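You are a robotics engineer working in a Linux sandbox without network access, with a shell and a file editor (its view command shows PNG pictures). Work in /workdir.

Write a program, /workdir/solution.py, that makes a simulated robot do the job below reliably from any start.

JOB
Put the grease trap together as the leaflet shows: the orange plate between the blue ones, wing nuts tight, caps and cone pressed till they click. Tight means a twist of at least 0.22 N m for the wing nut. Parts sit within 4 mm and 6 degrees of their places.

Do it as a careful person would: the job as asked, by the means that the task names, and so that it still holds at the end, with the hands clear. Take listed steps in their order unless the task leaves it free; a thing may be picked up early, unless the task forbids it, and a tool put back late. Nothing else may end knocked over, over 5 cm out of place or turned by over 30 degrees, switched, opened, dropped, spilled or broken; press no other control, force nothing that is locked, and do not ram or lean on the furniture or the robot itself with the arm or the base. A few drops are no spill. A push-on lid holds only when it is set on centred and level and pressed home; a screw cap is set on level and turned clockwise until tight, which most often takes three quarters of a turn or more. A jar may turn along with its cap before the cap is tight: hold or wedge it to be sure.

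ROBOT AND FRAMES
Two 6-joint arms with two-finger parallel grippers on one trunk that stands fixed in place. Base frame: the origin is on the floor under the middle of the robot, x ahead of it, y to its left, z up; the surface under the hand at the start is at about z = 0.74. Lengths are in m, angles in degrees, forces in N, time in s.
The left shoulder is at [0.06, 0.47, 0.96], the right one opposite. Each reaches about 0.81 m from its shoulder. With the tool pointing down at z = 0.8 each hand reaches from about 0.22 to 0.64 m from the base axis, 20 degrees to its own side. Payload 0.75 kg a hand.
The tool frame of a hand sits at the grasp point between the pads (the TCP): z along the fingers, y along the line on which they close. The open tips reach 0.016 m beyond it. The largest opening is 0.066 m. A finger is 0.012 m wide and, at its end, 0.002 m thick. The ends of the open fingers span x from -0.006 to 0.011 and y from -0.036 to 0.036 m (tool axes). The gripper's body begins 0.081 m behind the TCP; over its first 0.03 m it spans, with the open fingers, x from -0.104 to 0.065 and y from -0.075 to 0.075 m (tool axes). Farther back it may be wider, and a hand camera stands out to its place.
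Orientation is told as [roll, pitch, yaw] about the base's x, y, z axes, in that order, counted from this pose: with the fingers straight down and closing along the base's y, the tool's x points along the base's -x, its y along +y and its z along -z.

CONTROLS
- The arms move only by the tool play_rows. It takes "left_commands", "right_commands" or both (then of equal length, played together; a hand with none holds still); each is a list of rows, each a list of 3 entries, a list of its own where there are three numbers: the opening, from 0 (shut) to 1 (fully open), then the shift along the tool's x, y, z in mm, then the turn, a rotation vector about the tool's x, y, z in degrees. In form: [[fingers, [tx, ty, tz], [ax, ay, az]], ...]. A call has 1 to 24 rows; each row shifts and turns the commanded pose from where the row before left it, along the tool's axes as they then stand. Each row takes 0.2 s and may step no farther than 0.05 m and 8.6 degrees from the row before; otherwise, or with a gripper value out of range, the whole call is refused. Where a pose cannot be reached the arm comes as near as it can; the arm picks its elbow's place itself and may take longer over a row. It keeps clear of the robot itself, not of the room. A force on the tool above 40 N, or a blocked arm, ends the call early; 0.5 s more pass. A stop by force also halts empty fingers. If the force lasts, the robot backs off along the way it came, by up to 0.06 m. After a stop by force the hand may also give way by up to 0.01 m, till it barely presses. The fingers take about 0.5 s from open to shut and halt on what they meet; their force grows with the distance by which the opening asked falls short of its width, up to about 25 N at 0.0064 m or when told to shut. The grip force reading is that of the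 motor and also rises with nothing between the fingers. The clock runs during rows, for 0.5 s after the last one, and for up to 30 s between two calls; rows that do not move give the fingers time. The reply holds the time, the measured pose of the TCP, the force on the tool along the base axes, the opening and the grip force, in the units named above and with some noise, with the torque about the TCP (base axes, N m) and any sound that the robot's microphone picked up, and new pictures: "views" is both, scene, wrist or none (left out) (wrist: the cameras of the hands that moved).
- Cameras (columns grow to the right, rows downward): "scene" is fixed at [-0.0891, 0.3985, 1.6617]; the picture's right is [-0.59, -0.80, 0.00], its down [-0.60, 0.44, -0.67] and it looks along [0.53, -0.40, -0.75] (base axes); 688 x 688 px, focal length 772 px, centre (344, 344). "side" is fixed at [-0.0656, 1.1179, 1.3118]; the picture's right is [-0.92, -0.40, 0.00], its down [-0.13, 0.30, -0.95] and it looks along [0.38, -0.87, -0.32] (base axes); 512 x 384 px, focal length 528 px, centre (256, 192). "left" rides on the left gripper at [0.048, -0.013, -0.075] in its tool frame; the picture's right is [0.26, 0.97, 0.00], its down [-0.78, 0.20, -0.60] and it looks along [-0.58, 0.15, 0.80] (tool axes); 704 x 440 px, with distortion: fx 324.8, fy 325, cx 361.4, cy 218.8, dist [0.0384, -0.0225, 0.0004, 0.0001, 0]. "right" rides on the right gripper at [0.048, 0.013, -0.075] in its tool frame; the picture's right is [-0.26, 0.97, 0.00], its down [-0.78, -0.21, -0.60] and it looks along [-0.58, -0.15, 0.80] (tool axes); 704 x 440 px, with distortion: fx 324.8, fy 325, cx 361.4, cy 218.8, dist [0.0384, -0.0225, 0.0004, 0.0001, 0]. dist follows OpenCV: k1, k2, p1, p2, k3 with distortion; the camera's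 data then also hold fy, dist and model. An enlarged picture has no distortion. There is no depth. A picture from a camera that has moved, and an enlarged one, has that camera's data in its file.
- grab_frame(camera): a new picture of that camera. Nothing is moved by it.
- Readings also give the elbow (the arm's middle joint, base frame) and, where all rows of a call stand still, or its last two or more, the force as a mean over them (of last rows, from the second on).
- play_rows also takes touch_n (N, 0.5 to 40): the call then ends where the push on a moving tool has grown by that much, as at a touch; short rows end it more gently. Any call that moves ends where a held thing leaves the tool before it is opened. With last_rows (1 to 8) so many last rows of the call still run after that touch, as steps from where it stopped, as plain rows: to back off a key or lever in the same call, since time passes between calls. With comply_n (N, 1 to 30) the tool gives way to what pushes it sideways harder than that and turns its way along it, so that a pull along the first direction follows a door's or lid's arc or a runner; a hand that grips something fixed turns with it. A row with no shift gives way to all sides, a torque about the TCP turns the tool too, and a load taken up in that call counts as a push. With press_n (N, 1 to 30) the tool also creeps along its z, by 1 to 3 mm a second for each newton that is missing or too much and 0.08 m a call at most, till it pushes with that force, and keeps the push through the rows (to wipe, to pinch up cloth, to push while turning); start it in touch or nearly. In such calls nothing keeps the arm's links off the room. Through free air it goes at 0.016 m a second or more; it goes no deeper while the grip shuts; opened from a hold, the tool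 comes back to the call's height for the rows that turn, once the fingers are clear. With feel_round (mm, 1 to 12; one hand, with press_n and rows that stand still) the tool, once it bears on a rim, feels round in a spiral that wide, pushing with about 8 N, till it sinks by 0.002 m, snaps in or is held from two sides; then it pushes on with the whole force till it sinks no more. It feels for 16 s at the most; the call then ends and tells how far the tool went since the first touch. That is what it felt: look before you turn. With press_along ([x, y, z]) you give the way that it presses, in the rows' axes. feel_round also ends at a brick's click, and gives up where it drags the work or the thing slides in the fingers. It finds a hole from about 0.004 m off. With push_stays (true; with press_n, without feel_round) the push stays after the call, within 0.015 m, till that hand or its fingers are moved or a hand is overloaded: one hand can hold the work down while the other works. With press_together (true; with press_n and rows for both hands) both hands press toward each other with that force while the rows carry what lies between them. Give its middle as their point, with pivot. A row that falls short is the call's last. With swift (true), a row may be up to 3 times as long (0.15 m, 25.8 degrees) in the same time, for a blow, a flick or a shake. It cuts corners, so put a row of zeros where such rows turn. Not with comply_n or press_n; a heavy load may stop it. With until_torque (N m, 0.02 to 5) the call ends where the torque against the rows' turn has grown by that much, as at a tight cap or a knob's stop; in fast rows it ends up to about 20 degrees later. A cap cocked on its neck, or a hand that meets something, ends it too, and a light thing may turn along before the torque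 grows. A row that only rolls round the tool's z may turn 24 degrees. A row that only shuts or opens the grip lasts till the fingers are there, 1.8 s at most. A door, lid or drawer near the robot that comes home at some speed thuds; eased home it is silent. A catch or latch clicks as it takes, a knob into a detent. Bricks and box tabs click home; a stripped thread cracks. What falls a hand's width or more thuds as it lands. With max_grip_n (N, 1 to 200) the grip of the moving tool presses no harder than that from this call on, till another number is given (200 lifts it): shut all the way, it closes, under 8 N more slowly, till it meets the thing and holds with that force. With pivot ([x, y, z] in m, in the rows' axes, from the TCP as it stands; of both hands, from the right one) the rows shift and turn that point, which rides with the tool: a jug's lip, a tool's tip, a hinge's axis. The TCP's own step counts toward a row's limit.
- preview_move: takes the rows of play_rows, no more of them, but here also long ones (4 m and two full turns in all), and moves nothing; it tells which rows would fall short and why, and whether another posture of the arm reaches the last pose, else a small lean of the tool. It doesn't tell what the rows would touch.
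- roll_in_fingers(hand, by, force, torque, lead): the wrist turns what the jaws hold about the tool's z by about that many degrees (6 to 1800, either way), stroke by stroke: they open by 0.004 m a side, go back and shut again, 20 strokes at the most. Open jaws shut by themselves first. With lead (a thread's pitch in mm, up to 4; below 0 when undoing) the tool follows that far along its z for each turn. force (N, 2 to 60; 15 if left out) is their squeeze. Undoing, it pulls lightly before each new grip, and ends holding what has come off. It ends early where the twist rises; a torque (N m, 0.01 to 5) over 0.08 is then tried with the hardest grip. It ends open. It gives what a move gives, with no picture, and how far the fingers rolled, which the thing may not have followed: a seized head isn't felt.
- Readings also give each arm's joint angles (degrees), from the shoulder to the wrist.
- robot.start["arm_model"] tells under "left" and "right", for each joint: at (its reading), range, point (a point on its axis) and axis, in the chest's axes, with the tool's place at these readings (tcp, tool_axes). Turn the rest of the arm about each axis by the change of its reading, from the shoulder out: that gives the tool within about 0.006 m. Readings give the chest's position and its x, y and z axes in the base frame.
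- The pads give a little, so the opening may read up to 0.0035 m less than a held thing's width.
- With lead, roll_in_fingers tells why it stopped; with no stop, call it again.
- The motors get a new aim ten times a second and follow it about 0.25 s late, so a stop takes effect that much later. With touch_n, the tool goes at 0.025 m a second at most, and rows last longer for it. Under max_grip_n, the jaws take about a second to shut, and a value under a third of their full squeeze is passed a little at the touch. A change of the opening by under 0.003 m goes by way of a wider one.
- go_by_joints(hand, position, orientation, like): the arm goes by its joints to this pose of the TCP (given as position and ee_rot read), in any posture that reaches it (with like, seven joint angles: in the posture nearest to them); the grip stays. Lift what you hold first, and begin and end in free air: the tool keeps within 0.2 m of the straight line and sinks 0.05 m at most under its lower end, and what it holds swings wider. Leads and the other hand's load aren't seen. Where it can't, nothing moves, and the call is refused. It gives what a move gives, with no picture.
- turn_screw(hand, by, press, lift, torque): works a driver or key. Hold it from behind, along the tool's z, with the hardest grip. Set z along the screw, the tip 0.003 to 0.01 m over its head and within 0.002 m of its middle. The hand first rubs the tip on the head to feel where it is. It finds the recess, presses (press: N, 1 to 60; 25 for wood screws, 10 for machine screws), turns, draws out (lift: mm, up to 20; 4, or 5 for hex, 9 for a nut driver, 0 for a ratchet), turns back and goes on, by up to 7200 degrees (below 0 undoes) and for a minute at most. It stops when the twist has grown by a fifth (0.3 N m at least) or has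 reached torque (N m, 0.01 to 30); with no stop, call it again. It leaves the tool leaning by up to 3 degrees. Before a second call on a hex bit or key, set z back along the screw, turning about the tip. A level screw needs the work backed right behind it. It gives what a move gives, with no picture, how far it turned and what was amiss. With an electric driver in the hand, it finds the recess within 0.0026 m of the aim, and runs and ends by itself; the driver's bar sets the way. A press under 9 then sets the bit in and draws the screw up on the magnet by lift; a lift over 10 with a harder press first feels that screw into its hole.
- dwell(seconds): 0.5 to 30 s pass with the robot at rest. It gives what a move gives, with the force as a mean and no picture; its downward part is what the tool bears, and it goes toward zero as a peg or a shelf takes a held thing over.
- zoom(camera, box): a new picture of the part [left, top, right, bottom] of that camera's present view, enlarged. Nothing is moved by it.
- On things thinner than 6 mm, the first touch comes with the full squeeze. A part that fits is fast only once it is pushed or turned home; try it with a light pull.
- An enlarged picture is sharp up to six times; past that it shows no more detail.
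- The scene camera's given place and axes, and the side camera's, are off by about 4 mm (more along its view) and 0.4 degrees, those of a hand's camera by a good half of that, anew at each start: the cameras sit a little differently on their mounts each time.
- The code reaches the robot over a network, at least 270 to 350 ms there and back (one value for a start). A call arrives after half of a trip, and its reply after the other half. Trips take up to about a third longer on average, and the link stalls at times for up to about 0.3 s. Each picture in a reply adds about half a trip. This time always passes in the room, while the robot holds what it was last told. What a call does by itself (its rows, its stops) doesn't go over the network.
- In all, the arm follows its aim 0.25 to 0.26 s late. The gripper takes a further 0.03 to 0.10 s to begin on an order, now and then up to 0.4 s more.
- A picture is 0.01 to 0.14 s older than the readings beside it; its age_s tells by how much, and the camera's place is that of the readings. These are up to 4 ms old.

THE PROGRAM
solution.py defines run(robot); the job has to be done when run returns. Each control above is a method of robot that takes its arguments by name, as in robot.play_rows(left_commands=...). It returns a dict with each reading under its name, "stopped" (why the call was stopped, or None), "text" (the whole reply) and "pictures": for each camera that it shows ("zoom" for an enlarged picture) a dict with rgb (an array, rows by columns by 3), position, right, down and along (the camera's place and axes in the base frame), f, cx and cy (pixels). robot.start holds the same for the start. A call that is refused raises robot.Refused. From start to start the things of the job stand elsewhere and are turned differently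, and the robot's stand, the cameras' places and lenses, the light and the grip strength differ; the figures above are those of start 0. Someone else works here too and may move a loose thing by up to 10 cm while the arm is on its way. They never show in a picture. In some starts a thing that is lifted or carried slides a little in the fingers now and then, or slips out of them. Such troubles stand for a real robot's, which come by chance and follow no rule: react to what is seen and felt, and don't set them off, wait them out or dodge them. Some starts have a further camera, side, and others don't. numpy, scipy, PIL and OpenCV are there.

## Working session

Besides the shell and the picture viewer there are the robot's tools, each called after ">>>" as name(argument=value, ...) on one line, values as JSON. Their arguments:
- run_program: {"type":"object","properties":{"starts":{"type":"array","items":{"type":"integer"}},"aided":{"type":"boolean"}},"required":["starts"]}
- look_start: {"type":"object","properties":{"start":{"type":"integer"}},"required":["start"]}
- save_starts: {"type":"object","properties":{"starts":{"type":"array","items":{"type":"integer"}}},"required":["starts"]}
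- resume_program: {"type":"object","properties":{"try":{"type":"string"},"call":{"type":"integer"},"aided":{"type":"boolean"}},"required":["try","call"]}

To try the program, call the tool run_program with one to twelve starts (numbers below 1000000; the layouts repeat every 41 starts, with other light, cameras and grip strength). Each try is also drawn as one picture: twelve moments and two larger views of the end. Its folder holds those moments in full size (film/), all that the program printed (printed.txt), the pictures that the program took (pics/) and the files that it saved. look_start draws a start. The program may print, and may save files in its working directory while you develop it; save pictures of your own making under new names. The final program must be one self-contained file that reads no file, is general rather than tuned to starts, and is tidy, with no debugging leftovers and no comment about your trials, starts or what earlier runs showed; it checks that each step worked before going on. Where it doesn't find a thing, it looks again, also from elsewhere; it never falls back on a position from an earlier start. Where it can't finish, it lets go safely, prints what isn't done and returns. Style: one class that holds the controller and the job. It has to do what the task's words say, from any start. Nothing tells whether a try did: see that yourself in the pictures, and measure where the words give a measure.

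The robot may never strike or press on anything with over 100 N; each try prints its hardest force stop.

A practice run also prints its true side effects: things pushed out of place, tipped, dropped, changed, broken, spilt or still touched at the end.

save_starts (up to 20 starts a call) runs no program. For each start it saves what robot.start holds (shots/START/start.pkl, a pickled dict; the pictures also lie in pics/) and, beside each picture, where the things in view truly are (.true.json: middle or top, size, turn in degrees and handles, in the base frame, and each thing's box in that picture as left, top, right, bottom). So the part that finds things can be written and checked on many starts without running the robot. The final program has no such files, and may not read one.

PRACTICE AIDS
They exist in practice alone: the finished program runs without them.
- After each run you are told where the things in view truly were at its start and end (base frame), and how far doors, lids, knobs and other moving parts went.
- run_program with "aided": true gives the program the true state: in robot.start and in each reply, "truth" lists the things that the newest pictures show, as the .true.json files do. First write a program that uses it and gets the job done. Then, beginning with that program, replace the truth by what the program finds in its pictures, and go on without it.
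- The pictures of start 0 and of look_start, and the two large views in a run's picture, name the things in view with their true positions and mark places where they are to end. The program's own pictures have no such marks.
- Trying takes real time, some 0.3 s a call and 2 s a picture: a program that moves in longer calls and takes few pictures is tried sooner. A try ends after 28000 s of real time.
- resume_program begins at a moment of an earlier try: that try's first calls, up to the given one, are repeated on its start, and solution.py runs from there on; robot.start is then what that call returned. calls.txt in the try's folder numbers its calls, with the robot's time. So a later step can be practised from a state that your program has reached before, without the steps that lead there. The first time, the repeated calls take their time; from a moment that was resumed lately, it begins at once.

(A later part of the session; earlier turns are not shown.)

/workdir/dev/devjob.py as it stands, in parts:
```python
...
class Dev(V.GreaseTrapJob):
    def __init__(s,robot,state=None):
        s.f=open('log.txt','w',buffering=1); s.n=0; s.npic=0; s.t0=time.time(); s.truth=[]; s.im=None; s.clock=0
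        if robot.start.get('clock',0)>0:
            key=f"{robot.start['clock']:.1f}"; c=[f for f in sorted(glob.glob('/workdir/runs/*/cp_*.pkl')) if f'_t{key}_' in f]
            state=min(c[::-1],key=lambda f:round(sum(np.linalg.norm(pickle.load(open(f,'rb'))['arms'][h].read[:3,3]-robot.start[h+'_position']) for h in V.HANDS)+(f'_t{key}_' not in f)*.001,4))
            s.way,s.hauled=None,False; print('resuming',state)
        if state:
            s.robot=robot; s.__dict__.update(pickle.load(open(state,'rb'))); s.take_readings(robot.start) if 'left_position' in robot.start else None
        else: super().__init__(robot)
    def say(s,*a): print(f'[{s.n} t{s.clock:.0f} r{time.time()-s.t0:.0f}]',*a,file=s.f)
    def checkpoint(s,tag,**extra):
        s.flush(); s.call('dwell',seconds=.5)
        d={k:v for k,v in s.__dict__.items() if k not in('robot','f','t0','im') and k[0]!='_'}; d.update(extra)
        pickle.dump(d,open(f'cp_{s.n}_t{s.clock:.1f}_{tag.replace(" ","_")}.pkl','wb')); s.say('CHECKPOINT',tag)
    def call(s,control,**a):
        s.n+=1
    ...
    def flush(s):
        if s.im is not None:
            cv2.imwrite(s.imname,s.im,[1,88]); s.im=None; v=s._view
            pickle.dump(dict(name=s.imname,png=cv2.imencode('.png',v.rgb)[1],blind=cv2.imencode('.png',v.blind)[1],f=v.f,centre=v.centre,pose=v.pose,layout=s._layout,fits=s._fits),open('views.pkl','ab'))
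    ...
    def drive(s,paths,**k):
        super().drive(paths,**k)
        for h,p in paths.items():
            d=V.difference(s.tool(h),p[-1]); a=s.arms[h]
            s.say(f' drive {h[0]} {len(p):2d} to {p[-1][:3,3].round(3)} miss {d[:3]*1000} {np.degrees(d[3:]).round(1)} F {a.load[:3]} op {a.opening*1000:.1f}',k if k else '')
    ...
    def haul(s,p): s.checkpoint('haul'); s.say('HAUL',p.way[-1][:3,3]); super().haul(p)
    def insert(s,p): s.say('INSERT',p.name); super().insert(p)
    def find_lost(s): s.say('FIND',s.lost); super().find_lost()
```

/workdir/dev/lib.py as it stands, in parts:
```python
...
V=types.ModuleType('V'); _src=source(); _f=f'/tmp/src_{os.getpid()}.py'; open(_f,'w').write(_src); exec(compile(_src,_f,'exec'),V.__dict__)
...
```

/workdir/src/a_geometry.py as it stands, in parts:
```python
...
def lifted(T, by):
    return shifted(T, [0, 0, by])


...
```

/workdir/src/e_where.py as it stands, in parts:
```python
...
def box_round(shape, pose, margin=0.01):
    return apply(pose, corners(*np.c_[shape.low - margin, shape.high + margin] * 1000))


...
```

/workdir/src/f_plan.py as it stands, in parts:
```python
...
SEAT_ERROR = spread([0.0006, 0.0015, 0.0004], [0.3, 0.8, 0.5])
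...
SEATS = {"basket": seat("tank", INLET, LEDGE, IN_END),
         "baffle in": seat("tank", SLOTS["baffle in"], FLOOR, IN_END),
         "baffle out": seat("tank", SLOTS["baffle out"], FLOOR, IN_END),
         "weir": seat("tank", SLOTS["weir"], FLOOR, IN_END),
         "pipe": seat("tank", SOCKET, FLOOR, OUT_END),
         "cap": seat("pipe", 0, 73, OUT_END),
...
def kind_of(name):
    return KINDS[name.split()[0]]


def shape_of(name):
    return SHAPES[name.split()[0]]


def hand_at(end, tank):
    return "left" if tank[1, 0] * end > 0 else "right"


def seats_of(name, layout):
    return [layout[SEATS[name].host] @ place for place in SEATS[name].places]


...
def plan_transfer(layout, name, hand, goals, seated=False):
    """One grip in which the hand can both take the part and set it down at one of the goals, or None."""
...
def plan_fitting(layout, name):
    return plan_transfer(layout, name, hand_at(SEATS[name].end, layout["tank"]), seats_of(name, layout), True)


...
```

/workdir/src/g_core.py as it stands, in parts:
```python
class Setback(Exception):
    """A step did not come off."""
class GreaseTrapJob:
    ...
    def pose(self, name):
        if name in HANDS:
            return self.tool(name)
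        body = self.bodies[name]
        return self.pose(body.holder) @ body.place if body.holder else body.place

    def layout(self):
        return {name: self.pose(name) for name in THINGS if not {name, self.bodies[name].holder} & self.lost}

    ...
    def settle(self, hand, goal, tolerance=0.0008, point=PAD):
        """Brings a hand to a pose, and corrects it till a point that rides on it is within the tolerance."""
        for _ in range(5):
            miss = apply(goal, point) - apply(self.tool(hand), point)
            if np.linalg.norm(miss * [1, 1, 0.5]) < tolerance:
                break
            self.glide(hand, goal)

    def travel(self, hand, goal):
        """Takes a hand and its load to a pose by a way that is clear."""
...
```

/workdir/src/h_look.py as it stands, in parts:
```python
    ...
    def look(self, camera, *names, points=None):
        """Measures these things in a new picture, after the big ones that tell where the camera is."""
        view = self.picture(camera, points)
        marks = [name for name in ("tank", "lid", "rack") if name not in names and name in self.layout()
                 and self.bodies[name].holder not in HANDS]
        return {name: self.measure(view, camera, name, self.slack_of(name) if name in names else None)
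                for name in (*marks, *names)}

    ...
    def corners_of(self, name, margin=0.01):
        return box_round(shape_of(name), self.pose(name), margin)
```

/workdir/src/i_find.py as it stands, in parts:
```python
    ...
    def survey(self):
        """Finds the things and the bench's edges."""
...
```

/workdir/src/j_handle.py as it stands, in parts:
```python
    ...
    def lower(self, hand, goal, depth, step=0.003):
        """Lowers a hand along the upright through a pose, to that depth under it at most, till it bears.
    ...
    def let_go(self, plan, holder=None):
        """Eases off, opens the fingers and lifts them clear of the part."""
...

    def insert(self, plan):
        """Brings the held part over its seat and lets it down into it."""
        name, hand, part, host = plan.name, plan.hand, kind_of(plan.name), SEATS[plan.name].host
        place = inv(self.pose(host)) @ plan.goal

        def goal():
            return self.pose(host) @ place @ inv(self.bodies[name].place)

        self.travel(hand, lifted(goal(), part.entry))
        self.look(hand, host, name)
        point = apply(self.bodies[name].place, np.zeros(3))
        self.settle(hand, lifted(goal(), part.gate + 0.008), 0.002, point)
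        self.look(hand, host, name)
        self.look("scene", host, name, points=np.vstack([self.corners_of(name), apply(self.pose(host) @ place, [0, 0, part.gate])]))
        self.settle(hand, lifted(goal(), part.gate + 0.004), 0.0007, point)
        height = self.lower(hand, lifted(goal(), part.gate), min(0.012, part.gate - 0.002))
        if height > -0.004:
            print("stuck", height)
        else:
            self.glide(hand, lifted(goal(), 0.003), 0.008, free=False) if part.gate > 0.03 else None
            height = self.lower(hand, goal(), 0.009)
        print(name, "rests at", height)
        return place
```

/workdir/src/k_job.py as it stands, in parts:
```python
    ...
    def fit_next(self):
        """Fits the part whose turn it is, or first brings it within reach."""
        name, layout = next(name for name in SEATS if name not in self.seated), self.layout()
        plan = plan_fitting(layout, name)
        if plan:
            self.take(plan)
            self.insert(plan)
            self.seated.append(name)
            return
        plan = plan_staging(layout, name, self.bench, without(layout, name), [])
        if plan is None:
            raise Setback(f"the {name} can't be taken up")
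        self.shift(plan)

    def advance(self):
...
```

View /workdir/start0/pics/000_scene.png

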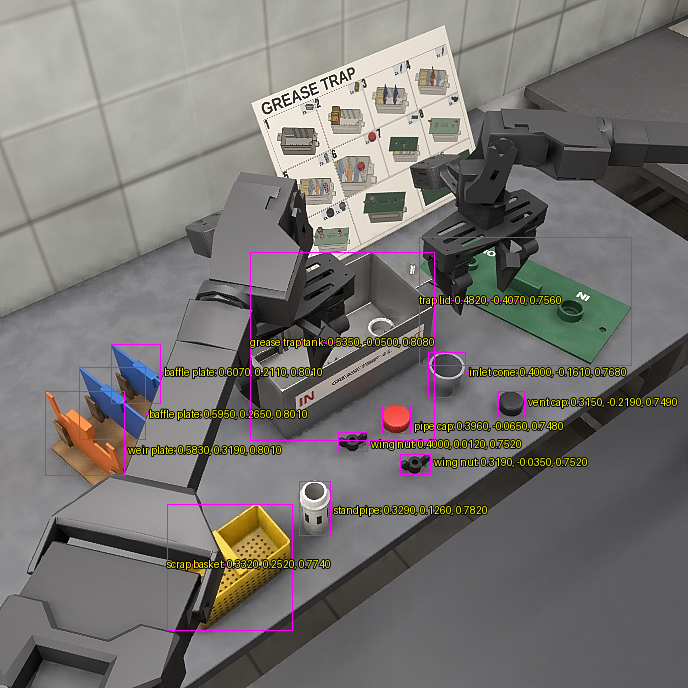

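>>> resume_program(try="019_start1", call=20, aided=true)

```text
start 1: the program crashed; ended at 54 s after 0 calls; force stops 0; side effects: none; picture: runs/020_start1/film.png
truly, at the start (base frame, m): baffle plate middle [0.657, 0.241, 0.801], turned -90.0 degrees; weir plate middle [0.657, 0.296, 0.801], turned -90.0 degrees; baffle plate middle [0.657, 0.186, 0.801], turned -90.0 degrees; scrap basket middle [0.437, 0.202, 0.774], turned 120.0 degrees; standpipe middle [0.386, 0.011, 0.782], turned 63.0 degrees; trap lid middle [0.474, -0.497, 0.756], turned 102.0 degrees; pipe cap middle [0.391, -0.068, 0.748], turned 117.0 degrees; wing nut middle [0.325, -0.075, 0.752], turned 171.0 degrees; wing nut middle [0.332, -0.25, 0.752], turned -97.0 degrees; inlet cone middle [0.385, -0.154, 0.768], turned 98.0 degrees; vent cap middle [0.402, -0.27, 0.749], turned -143.0 degrees; grease trap tank middle [0.535, -0.05, 0.808], turned -90.0 degrees
truly, at the end (base frame, m): baffle plate middle [0.657, 0.241, 0.801], turned -90.0 degrees; weir plate middle [0.657, 0.296, 0.801], turned -90.0 degrees; baffle plate middle [0.657, 0.186, 0.801], turned -90.0 degrees; scrap basket middle [0.437, 0.202, 0.774], turned 120.0 degrees; standpipe middle [0.386, 0.011, 0.782], turned 63.0 degrees; trap lid middle [0.474, -0.497, 0.756], turned 102.0 degrees; pipe cap middle [0.391, -0.068, 0.748], turned 117.0 degrees; wing nut middle [0.325, -0.075, 0.752], turned 171.0 degrees; wing nut middle [0.332, -0.25, 0.752], turned -97.0 degrees; inlet cone middle [0.385, -0.154, 0.768], turned 98.0 degrees; vent cap middle [0.402, -0.27, 0.749], turned -143.0 degrees
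Traceback (most recent call last):
  File "solution.py", line 4, in run
    J=Dev(robot)
  File "/workdir/dev/devjob.py", line 8, in __init__
    state=min(c[::-1],key=lambda f:round(sum(np.linalg.norm(pickle.load(open(f,'rb'))['arms'][h].read[:3,3]-robot.start[h+'_position']) for h in V.HANDS)+(f'_t{key}_' not in f)*.001,4))
ValueError: min() iterable argument is empty
```

```bash
cd /workdir && sed -n 17,25p runs/019_start1/calls.txt; head -3 runs/019_start1/calls.txt; ls runs/019_start1 | grep cp_; ls runs/019_start2 | grep cp_;  sed -n 18,24p runs/019_start2/calls.txt
```

```text
17 48.8 s zoom
18 52.6 s zoom
19 53.5 s zoom
20 55.4 s dwell
21 64.4 s play_rows
22 69.6 s play_rows
23 70.0 s zoom
24 74.2 s play_rows
25 74.6 s zoom
1 0.3 s zoom
2 1.1 s zoom
3 2.6 s go_by_joints
cp_20_t55.4_surveyed.pkl
cp_21_t61.0_surveyed.pkl
18 53.9 s zoom
19 58.1 s zoom
20 59.2 s zoom
21 61.0 s dwell
22 69.0 s play_rows
23 70.5 s play_rows
24 70.9 s zoom
```

>>> resume_program(try="019_start1", call=21, aided=true)

```text
start 1: the program crashed; ended at 63 s after 0 calls; force stops 0; side effects: none; picture: runs/021_start1/film.png
truly, at the start (base frame, m): baffle plate middle [0.657, 0.241, 0.801], turned -90.0 degrees; weir plate middle [0.657, 0.296, 0.801], turned -90.0 degrees; baffle plate middle [0.657, 0.186, 0.801], turned -90.0 degrees; scrap basket middle [0.437, 0.202, 0.774], turned 120.0 degrees; standpipe middle [0.386, 0.011, 0.782], turned 63.0 degrees; trap lid middle [0.474, -0.497, 0.756], turned 102.0 degrees; pipe cap middle [0.391, -0.068, 0.748], turned 117.0 degrees; wing nut middle [0.325, -0.075, 0.752], turned 171.0 degrees; wing nut middle [0.332, -0.25, 0.752], turned -97.0 degrees; inlet cone middle [0.385, -0.154, 0.768],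 turned 98.0 degrees; vent cap middle [0.402, -0.27, 0.749], turned -143.0 degrees; grease trap tank middle [0.535, -0.05, 0.808], turned -90.0 degrees
truly, at the end (base frame, m): baffle plate middle [0.657, 0.241, 0.801], turned -90.0 degrees; weir plate middle [0.657, 0.296, 0.801], turned -90.0 degrees; baffle plate middle [0.657, 0.186, 0.801], turned -90.0 degrees; scrap basket middle [0.437, 0.202, 0.774], turned 120.0 degrees; standpipe middle [0.386, 0.011, 0.782], turned 63.0 degrees; trap lid middle [0.474, -0.497, 0.756], turned 102.0 degrees; pipe cap middle [0.391, -0.068, 0.748], turned 117.0 degrees; wing nut middle [0.325, -0.075, 0.752], turned 171.0 degrees; wing nut middle [0.332, -0.25, 0.752], turned -97.0 degrees; inlet cone middle [0.385, -0.154, 0.768], turned 98.0 degrees; vent cap middle [0.402, -0.27, 0.749], turned -143.0 degrees; slotted drying block middle [0.657, 0.241, 0.767], turned -90.0 degrees
Traceback (most recent call last):
  File "solution.py", line 4, in run
    J=Dev(robot)
  File "/workdir/dev/devjob.py", line 8, in __init__
    state=min(c[::-1],key=lambda f:round(sum(np.linalg.norm(pickle.load(open(f,'rb'))['arms'][h].read[:3,3]-robot.start[h+'_position']) for h in V.HANDS)+(f'_t{key}_' not in f)*.001,4))
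ValueError: min() iterable argument is empty
```

```bash
cd /workdir && python - <<'E'
import re
s=open('dev/devjob.py').read()
old=s[s.index("            key=f\"{robot.start['clock']"):s.index("            s.way,s.hauled=None,False; print")]
new='''            here=np.r_[robot.start['left_position'],robot.start['right_position'],robot.start['left_joint angles'],robot.start['right_joint angles']] if 0 else np.r_[robot.start['left_position'],robot.start['right_position']]
            c=[(json.load(open(f)),f[:-5]+'.pkl') for f in sorted(glob.glob('/workdir/runs/*/cp_*.json'))][::-1]
            state=min(c,key=lambda x:round(np.abs(np.array(x[0]['at'])-here).sum()+abs(x[0]['clock']-robot.start['clock'])*.00002,4))[1]
'''
s=s.replace(old,new)
s=s.replace("""s.say('CHECKPOINT',tag)""","""s.say('CHECKPOINT',tag)
        json.dump(dict(clock=s.clock,at=[float(v) for h in V.HANDS for v in s.arms[h].read[:3,3]]),open(f'cp_{s.n}_t{s.clock:.1f}_{tag.replace(" ","_")}.json','w'))""")
open('dev/devjob.py','w').write(s)
import sys; sys.path.insert(0,'dev')
from lib import *
for f in glob.glob('runs/019_*/cp_*.pkl'):
    d=pickle.load(open(f,'rb')); json.dump(dict(clock=d['clock'],at=[float(v) for h in V.HANDS for v in d['arms'][h].read[:3,3]]),open(f[:-4]+'.json','w')); print(open(f[:-4]+'.json').read())
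E
```

```text
{"clock": 61.0, "at": [0.2447, 0.5369, 0.9569, 0.2313, -0.6736, 0.9561]}
{"clock": 55.4, "at": [0.0936, 0.6639, 0.9565, 0.2455, -0.5373, 0.9555]}
```

>>> resume_program(try="019_start1", call=20, aided=true)

```text
start 1: the program ran to its end; ended at 417 s after 152 calls; force stops 0; side effects: none; picture: runs/022_start1/film.png
truly, at the start (base frame, m): baffle plate middle [0.657, 0.241, 0.801], turned -90.0 degrees; weir plate middle [0.657, 0.296, 0.801], turned -90.0 degrees; baffle plate middle [0.657, 0.186, 0.801], turned -90.0 degrees; scrap basket middle [0.437, 0.202, 0.774], turned 120.0 degrees; standpipe middle [0.386, 0.011, 0.782], turned 63.0 degrees; trap lid middle [0.474, -0.497, 0.756], turned 102.0 degrees; pipe cap middle [0.391, -0.068, 0.748], turned 117.0 degrees; wing nut middle [0.325, -0.075, 0.752], turned 171.0 degrees; wing nut middle [0.332, -0.25, 0.752], turned -97.0 degrees; inlet cone middle [0.385, -0.154, 0.768], turned 98.0 degrees; vent cap middle [0.402, -0.27, 0.749], turned -143.0 degrees; grease trap tank middle [0.535, -0.05, 0.808], turned -90.0 degrees
truly, at the end (base frame, m): baffle plate middle [0.657, 0.241, 0.801], turned -90.0 degrees; weir plate middle [0.657, 0.296, 0.801], turned -90.0 degrees; baffle plate middle [0.657, 0.186, 0.801], turned -90.0 degrees; scrap basket middle [0.419, 0.312, 0.774], turned 90.0 degrees; standpipe middle [0.322, -0.686, 0.782], turned -32.0 degrees; trap lid middle [0.474, -0.497, 0.756], turned 102.0 degrees; pipe cap middle [0.477, -0.264, 0.748], turned -103.0 degrees; wing nut middle [0.418, 0.452, 0.752], turned 99.0 degrees; wing nut middle [0.332, -0.25, 0.752], turned -97.0 degrees; inlet cone middle [0.359, -0.606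, 0.768], turned 43.0 degrees; vent cap middle [0.402, -0.27, 0.749], turned -143.0 degrees; grease trap tank middle [0.376, 0.027, 0.808], turned -90.0 degrees; slotted drying block middle [0.657, 0.241, 0.767], turned -90.0 degrees
resuming /workdir/runs/019_start1/cp_20_t55.4_surveyed.pkl
```

```bash
cd /workdir && grep -n -E "SHIFT|SETBACK|HAUL|CHECKPOINT|BAD|!!" runs/022_start1/log.txt | cut -c1-200; sed -n '/HAUL/,$p' runs/022_start1/log.txt | cut -c1-190
```

```text
1:[20 t55 r3] SHIFT basket left [0.42 0.31 0.74] tilt 0
18:[31 t82 r45]    tank       BAD m0.63 n12 s0 step [ 0.31  0.34 -0.5 ] [0.02 0.07 0.07] | est-true [ 8.49 -5.78  0.16] yaw -0 lean 0.0/0
40:[44 t103 r85] SHIFT pipe right [ 0.33 -0.69  0.74] tilt 10
79:[71 t168 r202] SHIFT cap right [ 0.48 -0.27  0.74] tilt 20
96:[84 t215 r272]    tank       BAD m0.74 n113 s37 step [-4.54 -4.22  4.69] [ 0.22 -0.31  0.61] | est-true [ 8.89 -5.49  0.27] yaw -0 lean 0.0/0
112:[94 t230 r301] SHIFT nut in left [0.42 0.45 0.74] tilt 20
129:[108 t275 r368]    tank       BAD m0.90 n14 s2 step [-3.15 -0.49  2.94] [-0.38  0.14 -0.27] 
146:[118 t290 r397] SHIFT cone right [ 0.36 -0.61  0.74] tilt 0
178:[140 t349 r488] CHECKPOINT haul
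179:[140 t349 r488] HAUL [0.39 0.02 0.74]
228:[172 t417 r603] CHECKPOINT hauled
[140 t349 r488] HAUL [0.39 0.02 0.74]
[142 t359 r500]  drive l 41 to [0.47 0.04 0.91] miss [ 1.29  4.57 -5.14] [0.  0.8 0.3] F [-10.1   7.8  -0.6] op 65.8 {'rest': 2}
[143 t359 r503] picture v037_left.jpg
[143 t359 r503]    lid        ok  m0.76 n175 s0 step [-1.14 -0.37  0.72] [-0.07  0.08 -0.04] | est-true [ 9.02 -5.65  0.42] yaw -0 lean 0.0/0
[143 t359 r503]    tank       ok  m0.77 n289 s6 step [-0.33  0.23 -1.02] [ 0.09  0.39 -0.  ] | est-true [ 9.02 -5.62  0.43] yaw -0 lean 0.1/0
[144 t362 r506]  drive l  3 to [0.47 0.04 0.88] miss [-0.26  0.63 -1.19] [ 0.1  0.4 -0.1] F [ 1.2 -1.5  4. ] op 16.3 
[145 t364 r508]  drive l  3 to [0.47 0.04 0.86] miss [-0.02 -0.41 -1.3 ] [0.1 0.2 0.1] F [-0.8  1.9  2.8] op 16.3 
[147 t373 r518]  drive r 26 to [ 0.47 -0.14  0.91] miss [ 1.62 -0.8  -0.53] [-0.1 -0.  -0. ] F [-8.9 -5.4  0.2] op 65.6 {'rest': 2}
[148 t373 r521] picture v038_right.jpg
[148 t373 r522]    tank       ok  m0.75 n292 s2 step [-0.99  0.94 -0.01] [ 0.31  0.13 -0.19] | est-true [ 9.01 -5.61  0.43] yaw -0 lean 0.1/0
[149 t376 r525]  drive r  3 to [ 0.47 -0.14  0.88] miss [0.07 0.67 0.17] [ 0.2 -0.2  0.1] F [1.2 0.7 3.9] op 16.7 
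[150 t377 r527]  drive r  3 to [ 0.47 -0.14  0.86] miss [-0.62  0.13 -0.31] [ 0.  -0.  -0.1] F [ 0.8 -0.4  2.4] op 16.7 
[151 t379 r529]  opening 0 [2.8, 3.0]
[152 t381 r533]  drive l  4 to [0.47 0.04 0.87] miss [ -3.6   -0.36 -11.09] [ 0.8  0.5 -0.2] F [  2.2  -3.5 -13.1] op 2.8 {'free': False}
[152 t381 r533]  drive r  4 to [ 0.47 -0.14  0.88] miss [ -3.3   -0.33 -11.3 ] [-1.1  0.9  0.4] F [  4.5   4.5 -14. ] op 3.0 {'free': False}
[153 t383 r537]  drive l  4 to [0.45 0.05 0.87] miss [ -1.72  -1.49 -11.43] [ 0.5  0.3 -0.6] F [ 15.8 -15.9 -10.5] op 2.8 {'free': False}
[153 t383 r537]  drive r  4 to [ 0.45 -0.14  0.87] miss [ -3.28  -0.99 -11.54] [-0.9  1.1  0. ] F [ 12.7  11.1 -12.5] op 3.0 {'free': False}
[154 t384 r541]  drive l  4 to [0.43 0.06 0.87] miss [ -3.34  -1.1  -10.41] [ 0.7  0.3 -0.4] F [ 16.1 -17.4 -11.9] op 2.8 {'free': False}
[154 t384 r541]  drive r  4 to [ 0.43 -0.12  0.87] miss [ -4.87  -0.66 -11.07] [-1.  1. -0.] F [ 12.2  11.3 -10.5] op 3.0 {'free': False}
[155 t386 r546]  drive l  4 to [0.41 0.07 0.87] miss [-2.58 -2.03 -9.96] [ 0.6  0.4 -0.5] F [ 13.8 -14.5 -10.1] op 2.8 {'free': False}
[155 t386 r546]  drive r  4 to [ 0.42 -0.12  0.87] miss [ -4.22  -1.08 -10.83] [-1.1  0.9 -0.1] F [ 12.4  11.7 -14.4] op 3.0 {'free': False}
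[156 t388 r550]  drive l  4 to [0.4  0.08 0.87] miss [-2.21 -1.39 -9.39] [ 0.6  0.5 -0.3] F [ 13.4 -15.4 -12.2] op 2.8 {'free': False}
[156 t388 r550]  drive r  4 to [ 0.4  -0.11  0.87] miss [ -3.43  -0.17 -10.6 ] [-1.   0.9  0.2] F [ 11.4  11.6 -11.2] op 3.0 {'free': False}
[157 t390 r554]  drive l  4 to [0.38 0.09 0.87] miss [-2.16 -1.02 -8.8 ] [ 0.5  0.2 -0.3] F [ 13.1 -14.9 -11.6] op 3.0 {'free': False}
[157 t390 r554]  drive r  4 to [ 0.38 -0.1   0.87] miss [ -3.35   0.06 -10.28] [-1.   1.   0.1] F [  9.6  11.  -11.8] op 3.0 {'free': False}
[158 t392 r559]  drive l  4 to [0.36 0.1  0.87] miss [-2.61 -1.32 -7.75] [ 0.5  0.6 -0.4] F [ 12.2 -14.9 -14.8] op 3.1 {'free': False}
[158 t392 r559]  drive r  4 to [ 0.36 -0.09  0.87] miss [-3.8   0.38 -9.6 ] [-1.1  0.8 -0. ] F [ 10.4  13.2 -11. ] op 3.0 {'free': False}
[159 t394 r563]  drive l  4 to [0.34 0.11 0.87] miss [-2.54 -2.01 -7.71] [ 0.6  0.5 -0.5] F [ 11.2 -14.8 -14.8] op 3.1 {'free': False}
[159 t394 r563]  drive r  4 to [ 0.34 -0.08  0.87] miss [-4.19  0.12 -9.63] [-1.2  0.8 -0.1] F [  9.3  12.3 -11.4] op 3.0 {'free': False}
[160 t396 r567]  drive l  4 to [0.32 0.12 0.87] miss [-3.16 -3.02 -7.21] [ 0.7  0.5 -0.2] F [  8.8 -15.7 -14.7] op 3.0 {'free': False}
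[160 t396 r567]  drive r  4 to [ 0.32 -0.07  0.87] miss [-3.43 -0.6  -9.29] [-1.2  0.6  0. ] F [  5.3   9.7 -13. ] op 3.0 {'free': False}
[161 t398 r571]  drive l  4 to [0.32 0.12 0.87] miss [-3.84 -2.74 -6.37] [ 0.4  0.6 -0.2] F [ 10.4 -16.1 -15.2] op 3.0 {'free': False}
[161 t398 r571]  drive r  4 to [ 0.32 -0.07  0.87] miss [-3.81 -0.59 -8.59] [-0.9  0.8  0.2] F [  4.7   7.9 -12.6] op 3.0 {'free': False}
[162 t400 r574]  drive l  4 to [0.32 0.12 0.87] miss [-3.99 -2.18 -5.56] [ 0.5  0.5 -0.3] F [  5.5 -11.3 -12.5] op 3.0 {'free': False}
[162 t400 r574]  drive r  4 to [ 0.32 -0.07  0.87] miss [-4.79 -0.16 -7.89] [-0.9  0.9  0.2] F [  0.9   3.1 -13.5] op 3.0 {'free': False}
[163 t402 r579]  drive l  5 to [0.32 0.12 0.86] miss [-3.03 -0.41  3.08] [-0.1  0.3 -0.4] F [-2.8  3.9  9.7] op 2.9 {'free': False}
[163 t402 r579]  drive r  5 to [ 0.32 -0.07  0.86] miss [-3.15  1.5   0.53] [0.  0.5 0.5] F [ 0.6 -0.5  8.6] op 3.0 {'free': False}
[164 t403 r581]  drive l  1 to [0.31 0.12 0.86] miss [-0.25  0.06  0.29] [ 0.2 -0.1 -0.1] F [ 2.4 -2.9 -5.3] op 2.9 {'free': False}
[164 t403 r581]  drive r  1 to [ 0.31 -0.07  0.86] miss [-0.17  0.08  0.2 ] [-0.1 -0.1 -0. ] F [1.  1.3 1. ] op 3.0 {'free': False}
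[165 t404 r583]  opening 16.6 [17.1, 16.7]
[166 t407 r587]  drive l  9 to [0.31 0.12 0.91] miss [2.08 0.61 1.65] [-0.1 -0.9 -0.1] F [ 0.6 -0.9 -5.7] op 17.1 
[167 t409 r588]  opening 66.0 [65.3]
[168 t409 r590] picture v039_left.jpg
[168 t409 r591]    lid        ok  m0.74 n57 s2 step [-1.07 -1.73  5.3 ] [-0.42 -0.13 -0.1 ] | est-true [ 9.03 -5.67  0.45] yaw -0 lean 0.0/0
[168 t409 r591]    tank       ok  m0.78 n278 s3 step [-0.74 -1.43  1.09] [ 0.21  0.1  -0.08] | est-true [ 9.26 -7.23  0.54] yaw -0 lean 0.0/0
[169 t413 r596]  drive r  9 to [ 0.31 -0.07  0.91] miss [-0.41  0.48 -1.01] [-0.4 -0.   0.4] F [ 0.3  1.5 -6.2] op 16.7 
[170 t414 r598]  opening 66.0 [66.0]
[171 t414 r600] picture v040_right.jpg
[171 t414 r600]    tank       ok  m0.79 n298 s1 step [0.16 1.54 0.29] [ 0.07  0.03 -0.2 ] | est-true [ 9.26 -6.42  0.56] yaw -0 lean 0.0/0
[172 t417 r603] CHECKPOINT hauled
```

View /workdir/runs/022_start1/film.png

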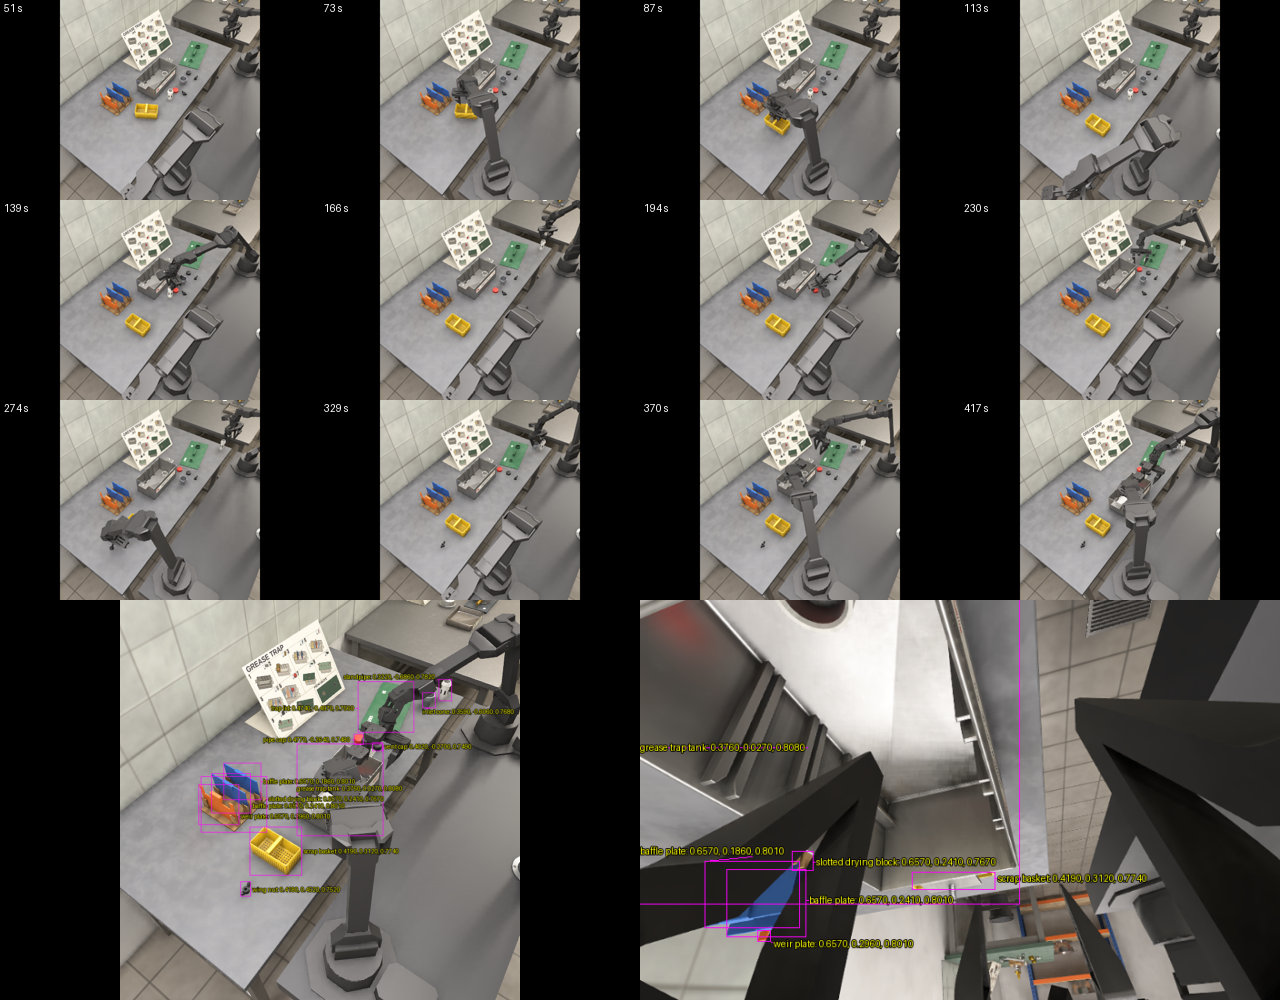

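```bash
cd /workdir && python - <<'E'
s=open('src/j_handle.py').read()
s=s[:s.index("    def insert(self, plan):")]+'''    def close_in(self, hand, goal, point):
        """Comes down onto a pose in short steps, so that the joints' friction acts as it will further down."""
        for height in (0.005, 0.0025, 0):
            self.drive({hand: [lifted(goal, height)]})
        self.settle(hand, goal, 0.0008, point)

    def insert(self, plan):
        """Brings the held part over its seat and lets it down into it."""
        name, hand, part, host = plan.name, plan.hand, kind_of(plan.name), SEATS[plan.name].host

        def goal(height=0.0):
            return lifted(self.pose(host) @ plan.place @ inv(self.bodies[name].place), height)

        def study():
            mouth = lifted(self.pose(host) @ plan.place, part.gate)
            self.look("scene", host, name, points=np.vstack([self.corners_of(name), box_round(shape_of(name), mouth, 0.04)]))
            self.look(hand, host, name)

        self.travel(hand, goal(part.entry))
        self.look(hand, host, name)
        for _ in range(4):
            foot = self.bodies[name].place[:3, 3]
            self.settle(hand, goal(part.gate + 0.01), 0.002, foot)
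            study()
            self.close_in(hand, goal(part.gate + 0.003), foot)
            if self.lower(hand, goal(part.gate), 0.011) < -0.004:
                break
            study()
        else:
            raise Setback(f"the {name} doesn't go into its place")
        if part.gate > 0.03:
            self.lower(hand, goal(0.004), 0, 0.008)
        return self.lower(hand, goal(), 0.009)
'''
open('src/j_handle.py','w').write(s)
s=open('src/f_plan.py').read()
s=s.replace('''    return plan_transfer(layout, name, hand_at(SEATS[name].end, layout["tank"]), seats_of(name, layout), True)
''','''    plan = plan_transfer(layout, name, hand_at(SEATS[name].end, layout["tank"]), seats_of(name, layout), True)
    if plan:
        plan.place = inv(layout[SEATS[name].host]) @ plan.goal
    return plan
''')
open('src/f_plan.py','w').write(s)
s=open('src/k_job.py').read()
s=s.replace('''            self.insert(plan)
            self.seated.append(name)
''','''            self.insert(plan)
            self.let_go(plan, SEATS[name].host)
            self.add(name, plan.place, SEAT_ERROR, SEATS[name].host)
            self.look(plan.hand, name)
            self.seated.append(name)
''')
open('src/k_job.py','w').write(s)
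s=open('dev/devjob.py').read()
s=s.replace("def insert(s,p): s.say('INSERT',p.name); super().insert(p)","def insert(s,p): s.say('INSERT',p.name); r=super().insert(p); s.say('RESTS',r); return r")
open('dev/devjob.py','w').write(s)
E
cat > solution.py <<'E'
import sys; sys.path.insert(0,'/workdir/dev')
from devjob import *
def run(robot):
    J=Dev(robot)
    try:
        if J.bench is None: J.survey(); J.checkpoint('surveyed')
        bad=0
        while len(J.seated)<5 and bad<3:
            try:
                n=len(J.seated); J.advance()
                if len(J.seated)>n: J.checkpoint(J.seated[-1])
            except V.Setback as e:
                J.say('SETBACK',e); bad+=1
                if not J.lost: break
    finally: J.flush()
E
```

```text
(no output)
```

>>> resume_program(try="022_start1", call=172, aided=true)

```text
start 1: the program ran to its end; ended at 814 s after 246 calls; force stops 0; side effects: none; picture: runs/023_start1/film.png
truly, at the start (base frame, m): baffle plate middle [0.657, 0.241, 0.801], turned -90.0 degrees; weir plate middle [0.657, 0.296, 0.801], turned -90.0 degrees; baffle plate middle [0.657, 0.186, 0.801], turned -90.0 degrees; scrap basket middle [0.437, 0.202, 0.774], turned 120.0 degrees; standpipe middle [0.386, 0.011, 0.782], turned 63.0 degrees; trap lid middle [0.474, -0.497, 0.756], turned 102.0 degrees; pipe cap middle [0.391, -0.068, 0.748], turned 117.0 degrees; wing nut middle [0.325, -0.075, 0.752], turned 171.0 degrees; wing nut middle [0.332, -0.25, 0.752], turned -97.0 degrees; inlet cone middle [0.385, -0.154, 0.768], turned 98.0 degrees; vent cap middle [0.402, -0.27, 0.749], turned -143.0 degrees; grease trap tank middle [0.535, -0.05, 0.808], turned -90.0 degrees
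truly, at the end (base frame, m): baffle plate middle [0.378, -0.029, 0.801], turned -90.0 degrees; weir plate middle [0.378, 0.021, 0.801], turned -90.0 degrees; baffle plate middle [0.378, 0.071, 0.801], turned -90.0 degrees; scrap basket middle [0.379, 0.122, 0.818], turned 89.0 degrees; standpipe middle [0.377, -0.071, 0.79], turned 87.0 degrees; trap lid middle [0.474, -0.497, 0.756], turned 102.0 degrees; pipe cap middle [0.477, -0.265, 0.748], turned -98.0 degrees; wing nut middle [0.418, 0.452, 0.752], turned 89.0 degrees; wing nut middle [0.332, -0.25, 0.752], turned -97.0 degrees; inlet cone middle [0.36, -0.606, 0.768], turned 43.0 degrees; vent cap middle [0.402, -0.27, 0.749], turned -143.0 degrees; grease trap tank middle [0.377, 0.027, 0.808], turned -90.0 degrees; slotted drying block middle [0.657, 0.237, 0.767], turned -90.0 degrees
resuming /workdir/runs/022_start1/cp_172_t417.1_hauled.pkl
```

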